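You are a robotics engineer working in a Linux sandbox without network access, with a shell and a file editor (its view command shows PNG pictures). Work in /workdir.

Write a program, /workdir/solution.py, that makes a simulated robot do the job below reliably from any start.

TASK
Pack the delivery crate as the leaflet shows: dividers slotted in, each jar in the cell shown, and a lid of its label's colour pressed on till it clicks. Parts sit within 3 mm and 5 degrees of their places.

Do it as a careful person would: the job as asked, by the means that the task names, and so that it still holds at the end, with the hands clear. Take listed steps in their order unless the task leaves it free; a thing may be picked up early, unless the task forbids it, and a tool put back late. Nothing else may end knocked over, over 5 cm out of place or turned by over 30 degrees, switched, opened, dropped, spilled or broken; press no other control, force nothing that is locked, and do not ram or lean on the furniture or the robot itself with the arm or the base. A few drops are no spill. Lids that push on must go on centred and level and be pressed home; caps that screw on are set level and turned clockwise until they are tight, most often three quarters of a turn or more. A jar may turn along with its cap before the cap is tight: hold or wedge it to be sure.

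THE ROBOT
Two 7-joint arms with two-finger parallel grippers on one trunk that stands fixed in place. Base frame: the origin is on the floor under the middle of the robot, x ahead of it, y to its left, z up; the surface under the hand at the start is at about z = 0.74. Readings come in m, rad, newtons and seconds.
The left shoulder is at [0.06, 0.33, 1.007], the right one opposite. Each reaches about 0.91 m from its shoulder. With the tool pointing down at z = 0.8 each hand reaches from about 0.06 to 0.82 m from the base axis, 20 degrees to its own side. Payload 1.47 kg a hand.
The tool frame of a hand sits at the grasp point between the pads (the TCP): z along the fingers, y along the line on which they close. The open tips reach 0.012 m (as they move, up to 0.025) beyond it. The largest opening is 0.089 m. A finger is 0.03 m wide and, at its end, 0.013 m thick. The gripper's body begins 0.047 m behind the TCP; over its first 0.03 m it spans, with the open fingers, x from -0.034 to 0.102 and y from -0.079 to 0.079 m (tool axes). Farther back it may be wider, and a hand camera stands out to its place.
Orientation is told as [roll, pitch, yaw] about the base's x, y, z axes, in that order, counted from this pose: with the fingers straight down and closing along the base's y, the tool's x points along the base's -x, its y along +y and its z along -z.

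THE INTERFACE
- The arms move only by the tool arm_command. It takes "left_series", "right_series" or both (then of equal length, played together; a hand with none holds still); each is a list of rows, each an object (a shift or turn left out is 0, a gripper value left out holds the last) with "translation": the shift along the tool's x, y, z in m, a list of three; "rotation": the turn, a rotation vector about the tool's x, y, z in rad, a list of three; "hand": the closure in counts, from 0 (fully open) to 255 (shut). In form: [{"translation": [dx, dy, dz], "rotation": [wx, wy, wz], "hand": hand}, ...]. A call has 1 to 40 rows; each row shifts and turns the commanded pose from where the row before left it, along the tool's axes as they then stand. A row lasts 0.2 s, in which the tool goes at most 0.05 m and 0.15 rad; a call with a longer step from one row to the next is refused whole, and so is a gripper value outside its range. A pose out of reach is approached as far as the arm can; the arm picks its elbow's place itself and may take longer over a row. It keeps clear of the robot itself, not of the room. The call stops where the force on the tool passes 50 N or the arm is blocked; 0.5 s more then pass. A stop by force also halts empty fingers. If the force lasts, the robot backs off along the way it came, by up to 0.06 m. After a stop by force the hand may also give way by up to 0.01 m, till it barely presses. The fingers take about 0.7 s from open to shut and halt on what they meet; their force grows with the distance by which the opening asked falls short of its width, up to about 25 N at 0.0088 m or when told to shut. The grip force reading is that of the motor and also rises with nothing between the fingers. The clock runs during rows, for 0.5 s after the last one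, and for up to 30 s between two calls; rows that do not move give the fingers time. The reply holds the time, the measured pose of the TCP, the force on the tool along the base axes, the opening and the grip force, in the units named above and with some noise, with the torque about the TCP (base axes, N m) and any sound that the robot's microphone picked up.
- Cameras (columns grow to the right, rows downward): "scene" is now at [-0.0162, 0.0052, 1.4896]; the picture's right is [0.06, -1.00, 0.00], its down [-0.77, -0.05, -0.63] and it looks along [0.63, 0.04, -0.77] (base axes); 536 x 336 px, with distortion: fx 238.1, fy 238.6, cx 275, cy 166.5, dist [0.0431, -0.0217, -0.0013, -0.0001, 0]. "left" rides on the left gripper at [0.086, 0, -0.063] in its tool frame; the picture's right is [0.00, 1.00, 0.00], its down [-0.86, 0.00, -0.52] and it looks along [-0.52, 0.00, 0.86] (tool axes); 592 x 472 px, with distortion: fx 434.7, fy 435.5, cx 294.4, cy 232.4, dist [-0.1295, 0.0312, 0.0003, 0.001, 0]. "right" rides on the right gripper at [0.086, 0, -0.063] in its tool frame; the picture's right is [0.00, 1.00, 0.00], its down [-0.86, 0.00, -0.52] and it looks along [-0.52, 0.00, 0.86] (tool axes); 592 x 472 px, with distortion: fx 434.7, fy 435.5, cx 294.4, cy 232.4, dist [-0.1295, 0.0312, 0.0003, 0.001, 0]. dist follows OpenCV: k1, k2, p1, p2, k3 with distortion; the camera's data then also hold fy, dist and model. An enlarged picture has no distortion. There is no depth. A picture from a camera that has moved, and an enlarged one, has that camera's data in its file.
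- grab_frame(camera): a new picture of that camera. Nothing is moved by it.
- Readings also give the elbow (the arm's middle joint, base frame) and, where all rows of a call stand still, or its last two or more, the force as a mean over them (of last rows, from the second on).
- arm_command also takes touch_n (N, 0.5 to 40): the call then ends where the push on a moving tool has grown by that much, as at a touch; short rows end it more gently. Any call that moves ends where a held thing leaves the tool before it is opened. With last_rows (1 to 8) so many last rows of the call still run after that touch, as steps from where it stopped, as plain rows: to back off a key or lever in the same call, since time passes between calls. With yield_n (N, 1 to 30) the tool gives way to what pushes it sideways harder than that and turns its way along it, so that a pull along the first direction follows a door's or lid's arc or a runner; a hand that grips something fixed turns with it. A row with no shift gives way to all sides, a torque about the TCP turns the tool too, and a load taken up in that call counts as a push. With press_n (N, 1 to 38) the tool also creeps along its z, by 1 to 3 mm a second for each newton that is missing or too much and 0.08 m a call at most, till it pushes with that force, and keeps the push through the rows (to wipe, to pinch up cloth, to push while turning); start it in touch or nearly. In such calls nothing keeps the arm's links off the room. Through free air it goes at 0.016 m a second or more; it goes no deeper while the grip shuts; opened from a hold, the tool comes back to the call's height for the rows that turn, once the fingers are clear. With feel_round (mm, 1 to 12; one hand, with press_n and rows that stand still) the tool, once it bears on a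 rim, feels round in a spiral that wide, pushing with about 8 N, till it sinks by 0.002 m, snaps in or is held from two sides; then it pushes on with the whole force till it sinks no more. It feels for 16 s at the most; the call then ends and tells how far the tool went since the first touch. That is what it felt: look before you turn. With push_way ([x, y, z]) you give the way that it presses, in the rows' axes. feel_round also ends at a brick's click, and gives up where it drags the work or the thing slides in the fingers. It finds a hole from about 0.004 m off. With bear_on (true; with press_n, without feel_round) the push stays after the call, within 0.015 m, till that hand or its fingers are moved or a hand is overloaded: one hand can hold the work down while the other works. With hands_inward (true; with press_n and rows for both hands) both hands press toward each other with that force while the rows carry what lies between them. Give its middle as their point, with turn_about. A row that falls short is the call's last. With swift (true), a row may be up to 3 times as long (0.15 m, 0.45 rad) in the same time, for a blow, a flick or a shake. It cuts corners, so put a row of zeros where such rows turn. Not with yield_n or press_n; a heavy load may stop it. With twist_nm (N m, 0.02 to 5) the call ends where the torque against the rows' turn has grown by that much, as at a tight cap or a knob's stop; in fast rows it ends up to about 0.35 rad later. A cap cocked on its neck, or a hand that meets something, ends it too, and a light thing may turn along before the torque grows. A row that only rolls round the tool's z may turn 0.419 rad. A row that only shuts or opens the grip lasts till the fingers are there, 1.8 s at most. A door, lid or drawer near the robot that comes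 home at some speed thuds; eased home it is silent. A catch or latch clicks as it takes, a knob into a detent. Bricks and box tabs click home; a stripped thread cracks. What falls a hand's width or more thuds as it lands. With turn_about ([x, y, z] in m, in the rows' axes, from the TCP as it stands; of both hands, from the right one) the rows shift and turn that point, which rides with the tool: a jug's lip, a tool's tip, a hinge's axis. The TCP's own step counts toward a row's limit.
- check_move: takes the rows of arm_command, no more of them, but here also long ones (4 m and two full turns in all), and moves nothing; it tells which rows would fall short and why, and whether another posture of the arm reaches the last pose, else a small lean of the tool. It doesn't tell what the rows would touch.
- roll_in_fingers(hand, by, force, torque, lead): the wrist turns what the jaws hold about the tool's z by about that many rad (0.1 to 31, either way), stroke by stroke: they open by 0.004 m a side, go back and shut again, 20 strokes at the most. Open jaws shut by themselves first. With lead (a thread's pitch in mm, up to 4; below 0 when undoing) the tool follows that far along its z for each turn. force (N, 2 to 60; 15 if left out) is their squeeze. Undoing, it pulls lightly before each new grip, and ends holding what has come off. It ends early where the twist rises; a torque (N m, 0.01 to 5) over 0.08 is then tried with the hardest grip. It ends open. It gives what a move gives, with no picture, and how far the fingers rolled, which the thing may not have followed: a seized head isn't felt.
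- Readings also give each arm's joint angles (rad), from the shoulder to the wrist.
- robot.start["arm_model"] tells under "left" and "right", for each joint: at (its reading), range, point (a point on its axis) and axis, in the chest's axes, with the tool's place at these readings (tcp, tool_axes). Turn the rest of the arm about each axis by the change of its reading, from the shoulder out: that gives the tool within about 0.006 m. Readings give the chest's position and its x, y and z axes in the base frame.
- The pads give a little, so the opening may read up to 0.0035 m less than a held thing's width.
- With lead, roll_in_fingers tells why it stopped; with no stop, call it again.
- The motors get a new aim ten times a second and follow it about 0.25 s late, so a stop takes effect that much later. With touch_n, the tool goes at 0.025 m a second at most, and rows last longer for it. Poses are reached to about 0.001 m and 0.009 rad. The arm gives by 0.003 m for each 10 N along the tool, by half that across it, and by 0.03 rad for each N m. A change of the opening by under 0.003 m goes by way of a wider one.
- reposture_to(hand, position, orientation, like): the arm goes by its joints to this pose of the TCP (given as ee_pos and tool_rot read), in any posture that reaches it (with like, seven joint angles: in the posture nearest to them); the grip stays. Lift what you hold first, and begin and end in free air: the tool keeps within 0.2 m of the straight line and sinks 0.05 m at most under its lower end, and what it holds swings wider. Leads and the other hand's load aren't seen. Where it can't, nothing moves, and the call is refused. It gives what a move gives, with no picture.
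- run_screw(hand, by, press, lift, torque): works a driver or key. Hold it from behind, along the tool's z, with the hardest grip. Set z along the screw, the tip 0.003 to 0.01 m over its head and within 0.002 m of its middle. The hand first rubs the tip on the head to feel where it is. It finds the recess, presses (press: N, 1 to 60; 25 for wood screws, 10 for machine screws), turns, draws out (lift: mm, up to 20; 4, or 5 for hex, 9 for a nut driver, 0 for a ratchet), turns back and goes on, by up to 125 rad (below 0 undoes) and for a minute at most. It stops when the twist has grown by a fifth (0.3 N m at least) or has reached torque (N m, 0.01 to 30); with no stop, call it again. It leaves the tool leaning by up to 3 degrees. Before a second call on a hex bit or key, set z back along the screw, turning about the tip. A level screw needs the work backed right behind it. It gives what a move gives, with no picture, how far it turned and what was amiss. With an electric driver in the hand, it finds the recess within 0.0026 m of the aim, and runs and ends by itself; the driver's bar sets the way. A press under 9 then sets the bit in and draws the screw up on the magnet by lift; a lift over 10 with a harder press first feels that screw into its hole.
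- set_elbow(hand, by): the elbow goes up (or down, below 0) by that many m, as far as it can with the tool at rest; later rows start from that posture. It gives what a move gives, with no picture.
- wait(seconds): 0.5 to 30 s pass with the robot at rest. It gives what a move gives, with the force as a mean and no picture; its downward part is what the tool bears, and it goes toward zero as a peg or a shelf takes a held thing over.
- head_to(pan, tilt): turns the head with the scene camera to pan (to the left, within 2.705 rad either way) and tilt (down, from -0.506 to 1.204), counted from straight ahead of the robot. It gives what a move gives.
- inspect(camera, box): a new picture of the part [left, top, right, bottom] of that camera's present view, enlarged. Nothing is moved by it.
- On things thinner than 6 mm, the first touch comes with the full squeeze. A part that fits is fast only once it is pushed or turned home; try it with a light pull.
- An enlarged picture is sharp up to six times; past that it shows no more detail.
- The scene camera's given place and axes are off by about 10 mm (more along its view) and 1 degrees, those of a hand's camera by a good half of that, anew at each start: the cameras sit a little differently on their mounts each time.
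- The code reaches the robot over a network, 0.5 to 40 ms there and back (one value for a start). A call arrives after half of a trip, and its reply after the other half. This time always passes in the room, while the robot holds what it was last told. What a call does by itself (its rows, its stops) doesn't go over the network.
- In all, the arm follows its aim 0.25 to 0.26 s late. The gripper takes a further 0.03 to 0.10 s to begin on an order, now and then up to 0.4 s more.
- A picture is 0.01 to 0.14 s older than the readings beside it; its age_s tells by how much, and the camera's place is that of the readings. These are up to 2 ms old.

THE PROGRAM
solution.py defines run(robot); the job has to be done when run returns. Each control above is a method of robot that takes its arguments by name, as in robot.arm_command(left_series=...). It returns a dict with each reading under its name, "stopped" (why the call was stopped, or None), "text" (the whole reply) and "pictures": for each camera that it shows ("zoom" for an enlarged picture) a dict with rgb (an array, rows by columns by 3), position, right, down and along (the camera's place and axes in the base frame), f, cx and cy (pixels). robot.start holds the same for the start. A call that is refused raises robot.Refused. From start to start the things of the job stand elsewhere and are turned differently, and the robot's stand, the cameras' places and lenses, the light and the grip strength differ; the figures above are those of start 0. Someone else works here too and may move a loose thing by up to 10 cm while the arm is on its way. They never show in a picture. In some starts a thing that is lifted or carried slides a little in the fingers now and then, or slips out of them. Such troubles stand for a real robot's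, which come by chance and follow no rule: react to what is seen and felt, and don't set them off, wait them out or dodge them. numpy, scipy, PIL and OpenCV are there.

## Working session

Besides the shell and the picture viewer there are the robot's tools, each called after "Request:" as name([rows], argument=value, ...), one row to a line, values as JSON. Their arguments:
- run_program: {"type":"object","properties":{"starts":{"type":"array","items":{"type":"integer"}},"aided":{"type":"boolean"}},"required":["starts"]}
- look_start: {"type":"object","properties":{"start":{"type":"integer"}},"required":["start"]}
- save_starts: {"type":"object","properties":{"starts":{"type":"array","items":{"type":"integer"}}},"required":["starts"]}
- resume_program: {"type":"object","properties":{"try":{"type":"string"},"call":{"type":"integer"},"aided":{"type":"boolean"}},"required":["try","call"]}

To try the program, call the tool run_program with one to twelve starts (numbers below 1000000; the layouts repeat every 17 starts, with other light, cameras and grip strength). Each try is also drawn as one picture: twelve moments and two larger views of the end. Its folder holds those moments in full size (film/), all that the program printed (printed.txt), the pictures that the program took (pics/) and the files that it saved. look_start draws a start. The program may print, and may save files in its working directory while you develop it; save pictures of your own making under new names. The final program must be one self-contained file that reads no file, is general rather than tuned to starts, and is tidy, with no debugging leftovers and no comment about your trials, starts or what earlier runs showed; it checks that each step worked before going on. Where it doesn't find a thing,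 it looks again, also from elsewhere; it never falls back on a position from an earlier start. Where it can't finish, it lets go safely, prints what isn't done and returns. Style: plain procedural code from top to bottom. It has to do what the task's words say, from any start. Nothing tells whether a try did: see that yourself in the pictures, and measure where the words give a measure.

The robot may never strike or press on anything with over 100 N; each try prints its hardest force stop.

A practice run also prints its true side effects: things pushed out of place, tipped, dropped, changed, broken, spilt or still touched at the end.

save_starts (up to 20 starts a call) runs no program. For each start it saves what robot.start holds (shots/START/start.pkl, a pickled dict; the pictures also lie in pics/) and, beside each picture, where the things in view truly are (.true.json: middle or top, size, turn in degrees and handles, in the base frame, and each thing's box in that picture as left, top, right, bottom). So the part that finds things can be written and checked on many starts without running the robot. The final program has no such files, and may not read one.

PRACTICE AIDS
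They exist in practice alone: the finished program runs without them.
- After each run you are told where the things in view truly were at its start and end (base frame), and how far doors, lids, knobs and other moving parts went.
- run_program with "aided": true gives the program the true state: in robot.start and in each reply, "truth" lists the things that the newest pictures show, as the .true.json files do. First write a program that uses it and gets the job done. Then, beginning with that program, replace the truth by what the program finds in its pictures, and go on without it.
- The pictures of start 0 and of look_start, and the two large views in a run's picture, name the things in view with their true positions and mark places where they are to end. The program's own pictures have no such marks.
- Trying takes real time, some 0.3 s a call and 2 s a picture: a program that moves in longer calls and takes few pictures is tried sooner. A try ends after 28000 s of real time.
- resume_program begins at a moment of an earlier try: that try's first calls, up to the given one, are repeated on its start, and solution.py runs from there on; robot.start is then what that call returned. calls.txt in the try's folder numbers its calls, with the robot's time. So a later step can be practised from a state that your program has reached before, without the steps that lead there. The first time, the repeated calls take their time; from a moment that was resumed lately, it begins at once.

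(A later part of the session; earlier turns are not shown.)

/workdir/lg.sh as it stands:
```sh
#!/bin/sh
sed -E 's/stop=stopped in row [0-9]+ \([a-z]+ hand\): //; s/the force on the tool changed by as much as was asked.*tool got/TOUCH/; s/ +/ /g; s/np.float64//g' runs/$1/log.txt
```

```bash
cd /workdir; ./lg.sh 026_start681 | awk '$1>410 && $1<720' | cut -c1-220
```

```text
 416.6 #211 crate [-0.42 0. 0.05] [0.8 0.96]
 416.6 #211 thing jar [ 1.51 1.07 0.03 -0. 0. 0. ] [0.66 0.56] z 748.0
 416.6 #211 PLACED jar blue [-1.21 1.83 0.09 -0. -0. ] 2.2 0.0
 416.6 #211 grasp jar blue right [ 556.65 -153.71 818.13] lean 0 yaw -135 room 8.0
 424.1 #213 short [-1.69 1.03 -2.76 0.11 -0.25 -0.18] [-0.702, -0.602, 0.019, 2.347, 0.012, 1.391, -2.264]
 433.9 #218 moved [ 0.79 0.08 -0.02 -0. -0. -0. ] [0.41] [0.33] 0.00
 433.9 #218 thing jar [ 0.75 -0.07 0. 0. -0. 0. ] [0.41] z 748.0
 433.9 #218 TROUBLE the jar is not where it was None 
 440.5 #221 short [-0.04 -3.31 -0.01 -0.01 0.1 0.09] [-0.66, -0.586, -0.016, 2.332, -0.009, 1.4, -2.243]
 442.1 #223 crate [0.66 0.28 0.06] [0.94]
 442.1 #224 tray left [605.87 264.59 740. 0. 0. -0.08] 0.90
 442.1 #225 tray right [ 608.21 -365.78 740. -0. -0. 0.03] 1.00
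 463.7 #236 found lid blue 0.93 [ 477. -316.]
 463.7 #236 found lid blue 0.92 [ 723. -316.]
 463.7 #236 found lid red 0.88 [ 582. -595.]
 463.7 #236 found lid red 0.88 [ 750. -187.]
 463.7 #236 found lid yellow 0.86 [ 495. -436.]
 463.7 #236 found lid green 0.86 [ 579. -262.]
 463.7 #236 found lid green 0.85 [ 732. -403.]
 463.7 #236 found lid yellow 0.84 [ 594. -475.]
 463.7 #236 found jar red 0.75 [684. 473.]
 463.7 #236 found jar blue 0.74 [507. 479.]
 463.7 #236 found jar red 0.68 [480. 344.]
 463.7 #236 found jar green 0.67 [687. 278.]
 463.7 #236 found jar yellow 0.64 [738. 173.]
 463.7 #236 found jar yellow 0.63 [702. 368.]
 463.7 #236 found jar green 0.57 [810. 14.]
 463.7 #236 tray [-0.27 0.21 0.16] [1. 1. 0. 0.99 1. 0. 0. ]
 463.7 #236 tray [-2.48 0.84 0.11] [0.93 0. 0.83 0. 0. 1. 0.83]
 490.8 #239 crate [-0.88 -0.3 -0.11] [0.81 0.64]
 490.8 #239 thing jar [-0.02 -0.01 0.03 -0. 0. 0. ] [0.69 0.48] z 748.1
 490.8 #239 PLACED jar blue [-1.19 1.81 0.12 -0. -0. ] 2.2 0.0
 490.8 #239 grasp jar blue right [ 556.32 -153.78 818.16] lean 0 yaw -135 room 8.0
 505.8 #244 moved [ 0.91 -0.28 0.01 0. -0. 0. ] [0.36] [0.27] 0.00
 505.8 #244 thing jar [ 0.83 -0.09 0.02 0. -0. 0. ] [0.36] z 748.1
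 505.8 #244 TROUBLE the jar is not where it was None 
 511.1 #247 crate [0.88 0.3 0.11] [0.9]
 511.1 #248 tray left [605.87 264.59 740. 0. 0. -0.08] 0.90
 511.1 #249 tray right [ 608.21 -365.78 740. -0. -0. 0.03] 1.00
 517.7 #251 short [-2.8 -1.16 2.54 -0.1 0.08 -0.12] [-0.826, 0.106, 0.939, 1.728, -0.086, 1.353, 0.127]
 537.3 #262 found lid blue 0.92 [ 477. -313.]
 537.3 #262 found lid blue 0.91 [ 726. -313.]
 537.3 #262 found lid red 0.90 [ 747. -184.]
 537.3 #262 found lid red 0.88 [ 585. -595.]
 537.3 #262 found lid green 0.86 [ 579. -259.]
 537.3 #262 found lid green 0.85 [ 729. -403.]
 537.3 #262 found lid yellow 0.85 [ 492. -436.]
 537.3 #262 found lid yellow 0.83 [ 600. -472.]
 537.3 #262 found jar blue 0.74 [507. 479.]
 537.3 #262 found jar green 0.73 [810. 14.]
 537.3 #262 found jar red 0.69 [681. 473.]
 537.3 #262 found jar green 0.66 [684. 278.]
 537.3 #262 found jar red 0.65 [480. 344.]
 537.3 #262 found jar yellow 0.64 [738. 173.]
 537.3 #262 found jar yellow 0.63 [702. 368.]
 537.3 #262 tray [-0.65 0.38 0.04] [0.97 1. 0. 1. 0.83 0. 0. ]
 537.3 #262 tray [-2.3 0.79 -0.02] [0.98 0. 0.88 0. 0. 1. 1. ]
 537.3 #262 stray places jar [ 806. -348.] [ 560. -140.] [ 559. -145.] [389. 589.] [ 556. -154.]
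 575.7 #271 tray [0.17 3.74 0.81] [0. 0. 0. 0. 0.8]
 575.7 #271 tray [0.14 0.36 0.13] [1. 1. 1. 0.52 1. ]
 575.7 #271 stray jar [ 574.64 -156.93 818.22 -120.39 -132.45 7.86] [0.79 0.24 0.14 0.18 0.12] 0.52
 575.7 #271 stray jar [ 568.3 -161.94 727.58 0.94 5.65 95.39] [0.79 0.25 0.14 0.18 0.12] 0.53
 575.7 #271 stray jar [ 567.05 -158.3 750.04 -12.5 -8.95 -0.01] [0.15 0.19 0.35 0.26 0.31] 0.46
 575.7 #271 stray jar [ 553.01 -138.69 837.78 167. -0.02 13.12] [0.15 0.19 0.35 0.26 0.31] 0.31
 575.7 #271 TROUBLE the jar is not to be found None 
 587.0 #273 crate [ 0. -0.03 0.01] [0.9]
 587.0 #274 tray left [605.87 264.58 740. 0. 0. -0.08] 0.90
 587.0 #275 tray right [ 608.21 -365.78 740. -0. -0. 0.03] 1.00
 622.4 #286 found lid blue 0.91 [ 477. -313.]
 622.4 #286 found lid blue 0.91 [ 726. -313.]
 622.4 #286 found lid red 0.91 [ 747. -187.]
 622.4 #286 found lid red 0.88 [ 585. -595.]
 622.4 #286 found lid green 0.85 [ 582. -259.]
 622.4 #286 found lid yellow 0.84 [ 501. -436.]
 622.4 #286 found lid yellow 0.83 [ 600. -472.]
 622.4 #286 found lid green 0.80 [ 735. -403.]
 622.4 #286 found jar blue 0.74 [507. 479.]
 622.4 #286 found jar red 0.69 [681. 473.]
 622.4 #286 found jar green 0.66 [687. 278.]
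 622.4 #286 found jar yellow 0.66 [738. 170.]
 622.4 #286 found jar red 0.65 [480. 344.]
 622.4 #286 found jar yellow 0.63 [702. 368.]
 622.4 #286 found jar green 0.59 [810. 14.]
 622.4 #286 found jar blue 0.51 [ 558. -148.]
 622.4 #286 found jar yellow 0.45 [720. -94.]
 622.4 #286 found jar red 0.45 [ 732. -142.]
 622.4 #286 tray [-0.56 0.01 0.12] [1. 1. 0. 0.99 0.85 0.39 0. ]
 622.4 #286 tray [-1.9 1.08 0.29] [1. 0. 0.99 0. 0. 1. 0. ]
 622.4 #286 stray places jar [ 806. -348.] [ 560. -140.] [ 559. -144.] [ 555. -180.] [ 558. -150.] [ 558. -162.] [ 556. -154.] [ 558. -148.]
 649.4 #289 short [ 0.47 0.88 -3.78 -0.05 0.01 -0. ] [-0.058, 0.028, 0.543, 1.991, -0.168, 1.093, -1.798]
 661.3 #297 tray [-0.76 -0.01 0.58] [0. 0. 0. 0. 0.95]
 661.3 #297 tray [-0.48 0.06 -0.18] [0. 1. 1. 0.99 1. ]
 661.3 #297 stray jar [ 565.89 -145.48 749.65 -0.71 -10.4 94.11] [0.56 0.52 0.33 0.26 0.49] 0.78
 661.3 #297 stray jar [ 555.19 -155.56 839.46 121.54 131.12 14.49] [0.56 0.52 0.33 0.26 0.49] 0.40
 661.3 #297 stray jar [ 553.46 -184.62 740.1 -1.85 3.04 0. ] [0.28 0.28 0.25 0.19 0.21] 0.44
 661.3 #297 stray jar [ 558.28 -181.68 830.93 178.08 0. -4.72] [0.28 0.28 0.25 0.19 0.21] 0.34
 661.3 #297 grasp jar blue right [ 557.65 -153.24 818.83] lean 9 yaw -153 room 8.0
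 686.8 #304 shut [-0.09 -0.3 -0.64] stop=None F=[-0.38, -0.04, 1.16] T=[0.02, 0.07, 0.0] w=52.4 g=28 
 691.1 #308 moved [-10.38 -5.68 -0.04 -4.27 7.35 0.02] [0.79 0.54] [0.41 0.26] -0.00
 691.1 #308 held [-4.11 10.9 0.27 8.02 3.35 -0. ] [0.79 0.54]
 691.1 #308 crate [-0.04 -0.14 -0.03] [0.95 0.92]
 702.7 #312 down [ 0.05 -0.27 1.24 -0.07 0.07 -0.12] False True ol got F=[-0.2, 1.1, 0.1] T=[0.03, 0.03, -0.01] w=52.4 g=28 
 710.3 #318 crate [-0.06 0.01 -0.03] [0.93 0.95]
 710.3 #318 thing jar [ 0.76 -0.36 0.05 -0. -0. -0. ] [0.46 0.7 ] z 748.0
 710.3 #318 PLACED jar blue [0.72 0.73 0.11 0. 0. ] 1.0 0.0
 718.3 #320 short [ 0.43 -2.76 2.56 0.29 -0.01 0.1 ] [-0.258, -0.623, -0.312, 2.318, -0.178, 1.428, -2.061]
```

```bash
cd /workdir; cat tx.sh; ./tx.sh 026_start692 782 786 left 330; ./tx.sh 026_start692 801 803 left 330; ./tx.sh 026_start692 816 818 left 330; ./tx.sh 026_start692 871 873 right 330;  ./tx.sh 026_start692 686 692 right 330
```

```text
#!/bin/sh
# ./tx.sh RUN from to hand
sed -n "/^#$2 /,/^#$3 /p" runs/$1/text.txt | grep -E "^#|^ ?stopped|$4_(ee_pos|contact_force|torque|width)|heard|^ ?[a-z]+ (hand|arm)" | tr '\n' ' ' | sed -E "s/#/\n#/g; s/$4_//g; s/contact_force/F/g" | cut -c1-${5:-260}; echo

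#782 arm_command {'series': 22, 'touch_n': 2}  ee_pos: [0.4469, -0.2281, 0.7882] F: [-1.1, -0.3, 0.7] torque: [-0.05, -0.01, -0.01] width: 0.0002 
#783 reposture_to {'hand': 'left', 'position': [0.44401474935532753, -0.22869096611979906, 0.78769683382179], 'orientation': [-0.0001005178068614887, 0.00026714378018732887, 0.7847712170749465], 'like': [0.665, 1.012, 0.517, 1.124, -0.48, 1.122, -1.18]}  ee_pos: [0.4442, -0.2291, 0.7882] F: [0.1, 0.7, 1.2] torque: [0.0, 0.0, 0.0
#784 arm_command {'series': 11, 'touch_n': 1.5}  ee_pos: [0.4434, -0.2285, 0.7802] F: [0.0, 0.1, 0.7] torque: [0.0, -0.02, -0.01] width: 0.0002 
#785 arm_command {'series': 11, 'touch_n': 4}  ee_pos: [0.4556, -0.2402, 0.7821] F: [0.1, -0.3, 2.5] torque: [0.0, -0.01, 0.03] width: 0.0002 stopped in row 7 (left hand): the force on the tool changed by as much as was asked; the commanded pose now lies on the row's line, as far along as the tool got 
#786 arm_command {'series': 11}  


#801 reposture_to {'hand': 'left', 'position': [0.44576977319536, -0.22832402806870486, 0.7872731521555165], 'orientation': [-0.0021467615083983205, -0.0006085058620413086, 0.7819657970734687], 'like': [0.661, 1.009, 0.52, 1.136, -0.485, 1.115, -1.164]}  ee_pos: [0.4459, -0.228, 0.7872] F: [0.0, -0.9, 0.3] torque: [0.0, 0.01, -0
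#802 arm_command {'series': 10, 'touch_n': 1.5}  ee_pos: [0.4455, -0.2282, 0.7803] F: [0.5, 0.5, 0.5] torque: [-0.01, 0.0, -0.01] width: 0.0002 
#803 arm_command {'series': 11, 'touch_n': 4}  


#816 reposture_to {'hand': 'left', 'position': [0.44351267523268345, -0.22803345418319468, 0.7878554132012648], 'orientation': [-0.00010049497113950867, 0.00026715237143726256, 0.7848566967183592], 'like': [0.654, 0.997, 0.527, 1.164, -0.494, 1.101, -1.154]}  ee_pos: [0.4434, -0.2282, 0.7883] F: [-1.1, 0.6, -0.8] torque: [0.01, 
#817 arm_command {'series': 11, 'touch_n': 1.5}  ee_pos: [0.4436, -0.2285, 0.7814] F: [0.3, -0.3, 0.1] torque: [0.01, -0.02, 0.01] width: 0.0002 
#818 arm_command {'series': 11, 'touch_n': 4}  


#871 reposture_to {'hand': 'right', 'position': [0.4551460409587024, -0.22048760325294428, 0.7880644334928577], 'orientation': [-0.0002442733563000621, -0.0005984538104222281, -1.0469308413748486], 'like': [-0.024, 0.141, 0.284, 2.466, -0.072, 0.543, -1.773]}  ee_pos: [0.455, -0.2204, 0.7878] F: [-0.1, -0.7, -0.6] torque: [-0.03
#872 arm_command {'series': 10, 'touch_n': 1.5}  ee_pos: [0.4553, -0.2201, 0.7818] F: [0.6, 0.4, -0.9] torque: [-0.02, 0.0, 0.02] width: 0.0 
#873 arm_command {'series': 11, 'touch_n': 4}  


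#686 arm_command {'series': 22, 'touch_n': 2}  ee_pos: [0.4283, -0.4824, 0.7872] F: [-0.5, 0.4, 0.0] torque: [-0.01, 0.03, 0.01] width: 0.0 
#687 reposture_to {'hand': 'right', 'position': [0.4302180178519568, -0.48231104408801345, 0.7859330622303873], 'orientation': [0.000470369440607854, 0.0007709189776441416, -2.618713026292344], 'like': [-0.483, 0.113, 0.089, 2.506, -0.026, 0.525, -0.899]}  ee_pos: [0.4303, -0.4824, 0.7855] F: [-0.6, -0.1, -0.7] torque: [-0.02, -
#688 arm_command {'series': 10, 'touch_n': 1.5}  ee_pos: [0.4299, -0.4821, 0.7807] F: [0.8, -0.3, 0.4] torque: [-0.02, 0.0, 0.04] width: 0.0 
#689 arm_command {'series': 11, 'touch_n': 4}  ee_pos: [0.4559, -0.4676, 0.7807] F: [1.5, -0.7, -1.0] torque: [0.02, -0.02, 0.01] width: 0.0 
#690 arm_command {'series': 11}  ee_pos: [0.4542, -0.4682, 0.8913] F: [-0.1, -0.6, 0.1] torque: [0.01, -0.01, -0.02] width: 0.0 
#691 arm_command {'series': 3}  ee_pos: [0.4543, -0.4682, 0.8915] F: [0.0, -0.1, -0.1] torque: [-0.03, -0.01, 0.01] width: 0.0886 
#692 arm_command {'series': 6}  
```

```bash
cd /workdir; for r in runs/02[0136]_start*; do ./lg.sh $(basename $r) | grep -E "shove |shoved|rests|from \[" | cut -c1-150 | sed "s/^/$(basename $r) /"; done | awk '{$2="";print}' | head -120
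```

```text
020_start176  #556 shove lid [ 721.98 -355.15 742.21 -0.07 -0.95 0. ] [-0.71 0.71 0. ] 0.025 right [ 756.64 -389.07 754.16] 0.0
020_start176  #561 from [-0.16 -0.26 -0.4 ]
020_start176  #562 shoved [-21.66 21.44 -0.5 ] None
020_start176  #599 shove lid [ 735.69 -159.99 742.34 0.25 -0.25 0. ] [-0.71 -0.71 0. ] 0.025 right [ 770.4 -126.11 757.72] 14.32394487827058
020_start176  #604 from [ 0.19 0.19 -0.07]
020_start176  #605 shoved [-21.91 -21.51 0.23] None
020_start179  #533 shove lid [ 465.78 -468.35 742.88 0.55 0.53 0. ] [0.97 0.26 0. ] 0.025 right [ 419.07 -481.18 754.74] 0.0
020_start179  #538 from [-0.58 0.02 0.73]
020_start179  #539 shoved [30.22 7.82 0.63] None
020_start179  #569 shove lid [ 713.84 -468.59 741.9 0.47 -0.82 -0. ] [-0.5 0.87 0. ] 0.025 right [ 738.59 -510.24 757.56] 14.32394487827058
020_start179  #574 from [ 0.08 -0.06 0.66]
020_start179  #575 shoved [-15.52 26.74 1.06] None
020_start181  #534 shove lid [ 419.8 -352.04 743.16 0.01 0.18 0. ] [0.87 0.5 0. ] 0.025 right [ 378.07 -376.64 754.74] 1.4787793323740617e-06
020_start181  #539 from [-0.6 -0.06 -1.11]
020_start181  #540 shoved [16.1 9.74 -0.01] stopped in row 9 (right hand): TOUCH
020_start182  #552 shove lid [ 471.35 -456.01 743.47 0.34 -0.11 0. ] [0.87 0.5 0. ] 0.025 right [ 429.57 -480.65 755.14] 8.537736462515939e-07
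020_start182  #557 from [-0.35 -0.06 1.13]
020_start182  #558 shoved [9.45 5.04 1.53] stopped in row 6 (right hand): TOUCH
020_start182  #562 shove lid [ 476.87 -453.1 743.41 1.55 0.33 0. ] [0.87 0.5 0. ] 0.025 right [ 435.13 -477.91 755.66] 1.7075472925031877e-06
020_start182  #567 from [-0.21 -0.03 0.11]
020_start182  #568 shoved [26.39 15.27 0.01] None
020_start182  #628 shove lid [ 479.61 -262.89 743.33 1.38 0.67 -0. ] [ 0.5 -0.87 0. ] 0.025 right [ 456.01 -220.59 755.56] 0.0
020_start182  #633 from [ 0.08 0.17 -0.62]
020_start182  #634 shoved [ 14.88 -27.13 -0.32] None
020_start184  #732 shove lid [ 473.71 -400.91 742.52 0.09 0.43 0. ] [0.97 0.26 0. ] 0.025 right [ 426.98 -413.68 754.22] 0.0
020_start184  #737 from [ 0.29 -0.28 -0.45]
020_start184  #738 shoved [30.29 7.42 -0.35] None
020_start201  #777 shove lid [ 487.54 -422.07 741.82 0.24 0.19 0. ] [0.97 0.26 0. ] 0.025 right [ 440.81 -434.85 753.46] 0.0
020_start201  #784 from [-0.45 -0.01 -0.67]
020_start201  #785 shoved [21.65 6.49 0.13] stopped in row 10 (right hand): TOUCH
021_start349  #584 shove lid [ 465.85 -468.34 744.01 0.35 0.37 0. ] [0.71 0.71 0. ] 0.025 right [ 432.02 -503.09 755.75] 0.0
021_start349  #589 from [ 0.3 -0.3 -0.56]
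021_start349  #590 shoved [22.1 21.4 -0.06] None
021_start349  #622 shove lid [ 713.03 -468.33 742.76 -0.15 -0.89 -0. ] [-0.5 0.87 0. ] 0.025 right [ 737.81 -509.96 758.41] 14.32394487827058
021_start349  #627 from [ 0.56 0.24 -0.71]
021_start349  #628 shoved [-14.24 25.84 -0.11] None
021_start351  #513 shove lid [ 420.11 -352.87 744. -0.11 0.57 0. ] [0.87 0.5 0. ] 0.025 right [ 378.38 -377.47 755.77] 1.909095913001724e-06
021_start351  #518 from [ 0.06 -0.3 0.57]
021_start351  #519 shoved [12.76 6.7 1.67] stopped in row 7 (right hand): TOUCH
021_start351  #523 shove lid [ 424.63 -349.8 744.69 0.89 0.35 -0. ] [0.87 0.5 0. ] 0.025 right [ 382.91 -374.5 756.65] 0.0
021_start351  #528 from [ 0.32 -0.32 -1.03]
021_start351  #529 shoved [26.32 15.78 -0.53] None
021_start352  #552 shove lid [ 471.56 -456.68 743.1 -0.32 0.41 -0. ] [0.87 0.5 0. ] 0.025 right [ 429.82 -481.25 754.85] 0.0
021_start352  #557 from [0.42 0.11 0.09]
021_start352  #558 shoved [20.52 12.11 -0.41] stopped in row 11 (right hand): TOUCH
021_start352  #614 shove lid [ 479.66 -263.16 743.42 0.96 0.82 0. ] [ 0.5 -0.87 0. ] 0.025 right [ 456.09 -220.84 755.52] 0.0
021_start352  #619 from [-0.64 0.55 -0.03]
021_start352  #620 shoved [ 15.26 -26.65 -0.53] None
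021_start354  #881 shove lid [ 473.44 -401.27 742.37 0.43 0.4 0. ] [0.97 0.26 0. ] 0.025 right [ 426.72 -414.08 754.15] 1.7075472925031877e-06
021_start354  #886 from [ 0.01 -0.06 -0.29]
021_start354  #887 shoved [ 3.91 1.24 -0.69] stopped in row 3 (right hand): TOUCH
021_start354  #893 shove lid [ 473.53 -401.07 742.69 0.9 0.51 -0. ] [0.97 0.26 0. ] 0.025 right [ 426.83 -413.93 754.69] 1.4787793323740617e-06
021_start354  #898 from [-0.17 0.26 -0.27]
021_start354  #899 shoved [30.03 8.66 -0.07] None
021_start355  #111 shove long divider [627.02 -47.85 743.22 -70.32 -71.22 68.69] [-0.01 1. 0. ] 0.03 right [ 608.85 -209.05 745.19] 14.323944878270606
021_start355  #117 rests [-0.23 0.42 2.82 -0.12 -0.31 0.05] TOUCH F=[-1.0, 0.8, -1.1] T=[0.07, 0.01, -0.05] w=0.0 g=19
021_start355  #118 from [0.17 0.32 4.32]
021_start355  #119 shoved [-0.93 35.72 5.12] None
021_start355  #132 shove long divider [627.11 -46.29 744.34 72.18 -71.8 -66.52] [ 0.01 -1. 0. ] 0.03 right [605.23 114.46 749.66] 14.323944878270632
021_start355  #143 from [ 1.35 -0.02 0.15]
021_start355  #144 shoved [ -0.05 -36.12 -0.55] None
021_start355  #156 shove long divider [627.52 -47.07 744.79 -71.83 -72.14 68.19] [-0.01 1. 0. ] 0.03 right [ 609.19 -208.27 745.19] 14.32394487827058
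021_start355  #161 from [0.19 0.46 0.35]
021_start355  #162 shoved [-0.31 37.26 -0.05] None
023_start510  #589 shove lid [ 475.74 -461.65 743.15 1.25 -0.36 0. ] [0.71 0.71 0. ] 0.023 right [ 441.72 -496.61 755.27] 1.4787793323740617e-06
023_start510  #594 from [-0.71 0.04 0.83]
023_start510  #595 shoved [20.69 20.74 1.03] None
023_start516  #633 shove lid [ 724.04 -356.59 742.06 0.38 -0.79 -0. ] [-0.71 0.71 0. ] 0.023 right [ 758.68 -390.54 757.69] 14.32394487827058
023_start516  #638 from [-0.39 -0.34 0.3 ]
023_start516  #639 shoved [-20.49 20.56 -0.3 ] None
023_start516  #672 shove lid [ 738.15 -161.25 742.03 0.88 -0.02 0. ] [-0.71 -0.71 0. ] 0.023 right [ 772.91 -127.43 757.66] 14.32394487827058
023_start516  #677 from [ 0.01 -0.4 0.46]
023_start516  #678 shoved [-20.89 -20.5 0.16] None
023_start522  #583 shove lid [ 471.84 -457.86 742.55 0.53 -0.07 -0. ] [0.87 0.5 0. ] 0.023 right [ 430.05 -482.53 754.31] 1.7075472925031877e-06
023_start522  #588 from [ 0.28 0.03 -0.35]
023_start522  #589 shoved [16.38 9.93 0.05] stopped in row 8 (right hand): TOUCH
023_start522  #672 shove lid [ 478.72 -264.26 742.83 1.99 -0.25 -0. ] [ 0.71 -0.71 0. ] 0.023 right [ 444.72 -229.69 755.28] 0.0
023_start522  #677 from [0.45 0.51 0.98]
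023_start522  #678 shoved [ 20.85 -20.39 0.88] None
023_start524  #802 shove lid [ 472.33 -402.42 743.18 0.15 -0.26 -0. ] [0.97 0.26 0. ] 0.023 right [ 425.54 -415.2 754.82] 1.7075472925031877e-06
023_start524  #807 from [0.07 0.08 0.19]
023_start524  #808 shoved [27.97 7.28 0.49] None
023_start525  #561 shove lid [ 487.57 -257.1 742.73 0.4 -0.33 -0. ] [-0.5 -0.87 0. ] 0.038 right [ 512.41 -215.51 761.67] 28.64788975654116
023_start525  #593 shove lid [ 487.72 -255.96 744.82 2.13 3.1 30.01] [ 0.71 -0.71 0. ] 0.023 right [ 454.16 -221.08 765.26] 28.64788975654116
023_start525  #598 from [ 0.45 -0.04 -0.66]
023_start525  #599 shoved [ 20.55 -20.94 0.24] None
026_start689  #639 shove lid [ 464.88 -469.47 742.9 1.03 -0.5 0. ] [0.97 0.26 0. ] 0.023 right [ 418.15 -482.21 754.4 ] 8.537736462515939e-07
026_start689  #644 from [-0.74 -0.93 -0.16]
026_start689  #645 shoved [28.56 7.97 -0.16] None
026_start689  #702 shove lid [ 712.48 -470.11 741.34 1.57 -1.84 0. ] [-0.26 0.97 0. ] 0.023 right [ 725.78 -516.7 756.55] 14.32394487827058
026_start689  #707 from [-0.35 0.91 -0.77]
026_start689  #708 shoved [-7.45 29.11 -0.87] None
026_start691  #553 shove lid [ 420.05 -352.91 742.93 0.28 -0.6 -0. ] [0.87 0.5 0. ] 0.023 right [ 378.31 -377.49 754.43] 0.0
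026_start691  #558 from [ 0.04 -0.15 -0.48]
026_start691  #559 shoved [24.64 14.25 0.02] None
026_start692  #683 shove lid [ 471.36 -458.09 742.34 0.44 -0.02 0. ] [0.87 0.5 0. ] 0.023 right [ 429.62 -482.68 753.84] 1.4787793323740617e-06
026_start692  #688 from [-0.32 0.21 1.77]
026_start692  #689 shoved [25.68 14.71 1.77] None
026_start692  #776 shove lid [ 478.22 -264.29 742.36 2. 0.27 0. ] [ 0.71 -0.71 0. ] 0.023 left [ 444.34 -229.58 753.86] 0.0
026_start692  #784 from [-0.61 0.19 -0.5 ]
026_start692  #785 shoved [ 11.59 -11.51 1.4 ] stopped in row 7 (left hand): TOUCH
026_start692  #793 shove lid [ 479.98 -263.92 741.94 1.58 0.64 0.01] [ 0.71 -0.71 0. ] 0.023 left [ 446.1 -229.22 753.44] 0.0
026_start692  #802 from [-0.27 0.12 0.03]
026_start692  #803 shoved [ 9.03 -10.28 1.73] stopped in row 6 (left hand): TOUCH
026_start692  #809 shove lid [ 477.72 -263.63 742.52 2.51 0.45 -0. ] [ 0.71 -0.71 0. ] 0.023 left [ 443.84 -228.93 754.02] 0.0
026_start692  #817 from [ 0.09 -0.47 0.54]
026_start692  #818 shoved [ 14.79 -14.77 1.54] stopped in row 9 (left hand): TOUCH
026_start692  #822 shove lid [ 480.09 -264.46 742.18 1.47 1.03 0.02] [ 0.71 -0.71 0. ] 0.023 left [ 446.2 -229.76 753.68] 0.0
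026_start692  #828 from [-0.67 0.27 -0.31]
026_start692  #829 shoved [ 7.13 -8.53 0.89] stopped in row 6 (left hand): TOUCH
026_start692  #867 shove lid [ 478.22 -263.16 744.54 1.06 4.86 0. ] [ 0.5 -0.87 0. ] 0.023 right [ 454.59 -220.86 756.04] 0.0
026_start692  #872 from [0.15 0.39 0.74]
026_start692  #873 shoved [ 13.35 -21.71 1.34] stopped in row 11 (right hand): TOUCH
026_start694  #837 shove lid [ 470.78 -394.37 743. 0.28 -0.08 0. ] [0.97 0.26 0. ] 0.023 right [ 424.04 -407.12 754.5 ] 0.0
026_start694  #842 from [ 0.02 -0.34 0.01]
026_start694  #843 shoved [28.32 7.86 -0.09] None
026_start695  #285 shove jar [631.94 -32.56 772.8 116.72 -1.57 116.57] [-0.91 -0.4 0. ] 0.038 right [730.95 -13.21 765.37] 14.32394487827058
026_start695  #296 from [-0.14 -0.1 0.65]
026_start695  #297 shoved [-40.04 -17.1 -0.85] None
026_start695  #310 shove jar [599.28 -36.91 771.41 81.49 47.29 59.41] [-0.4 0.92 0. ] 0.023 right [ 661.85 -111.16 772.32] 0.0
```

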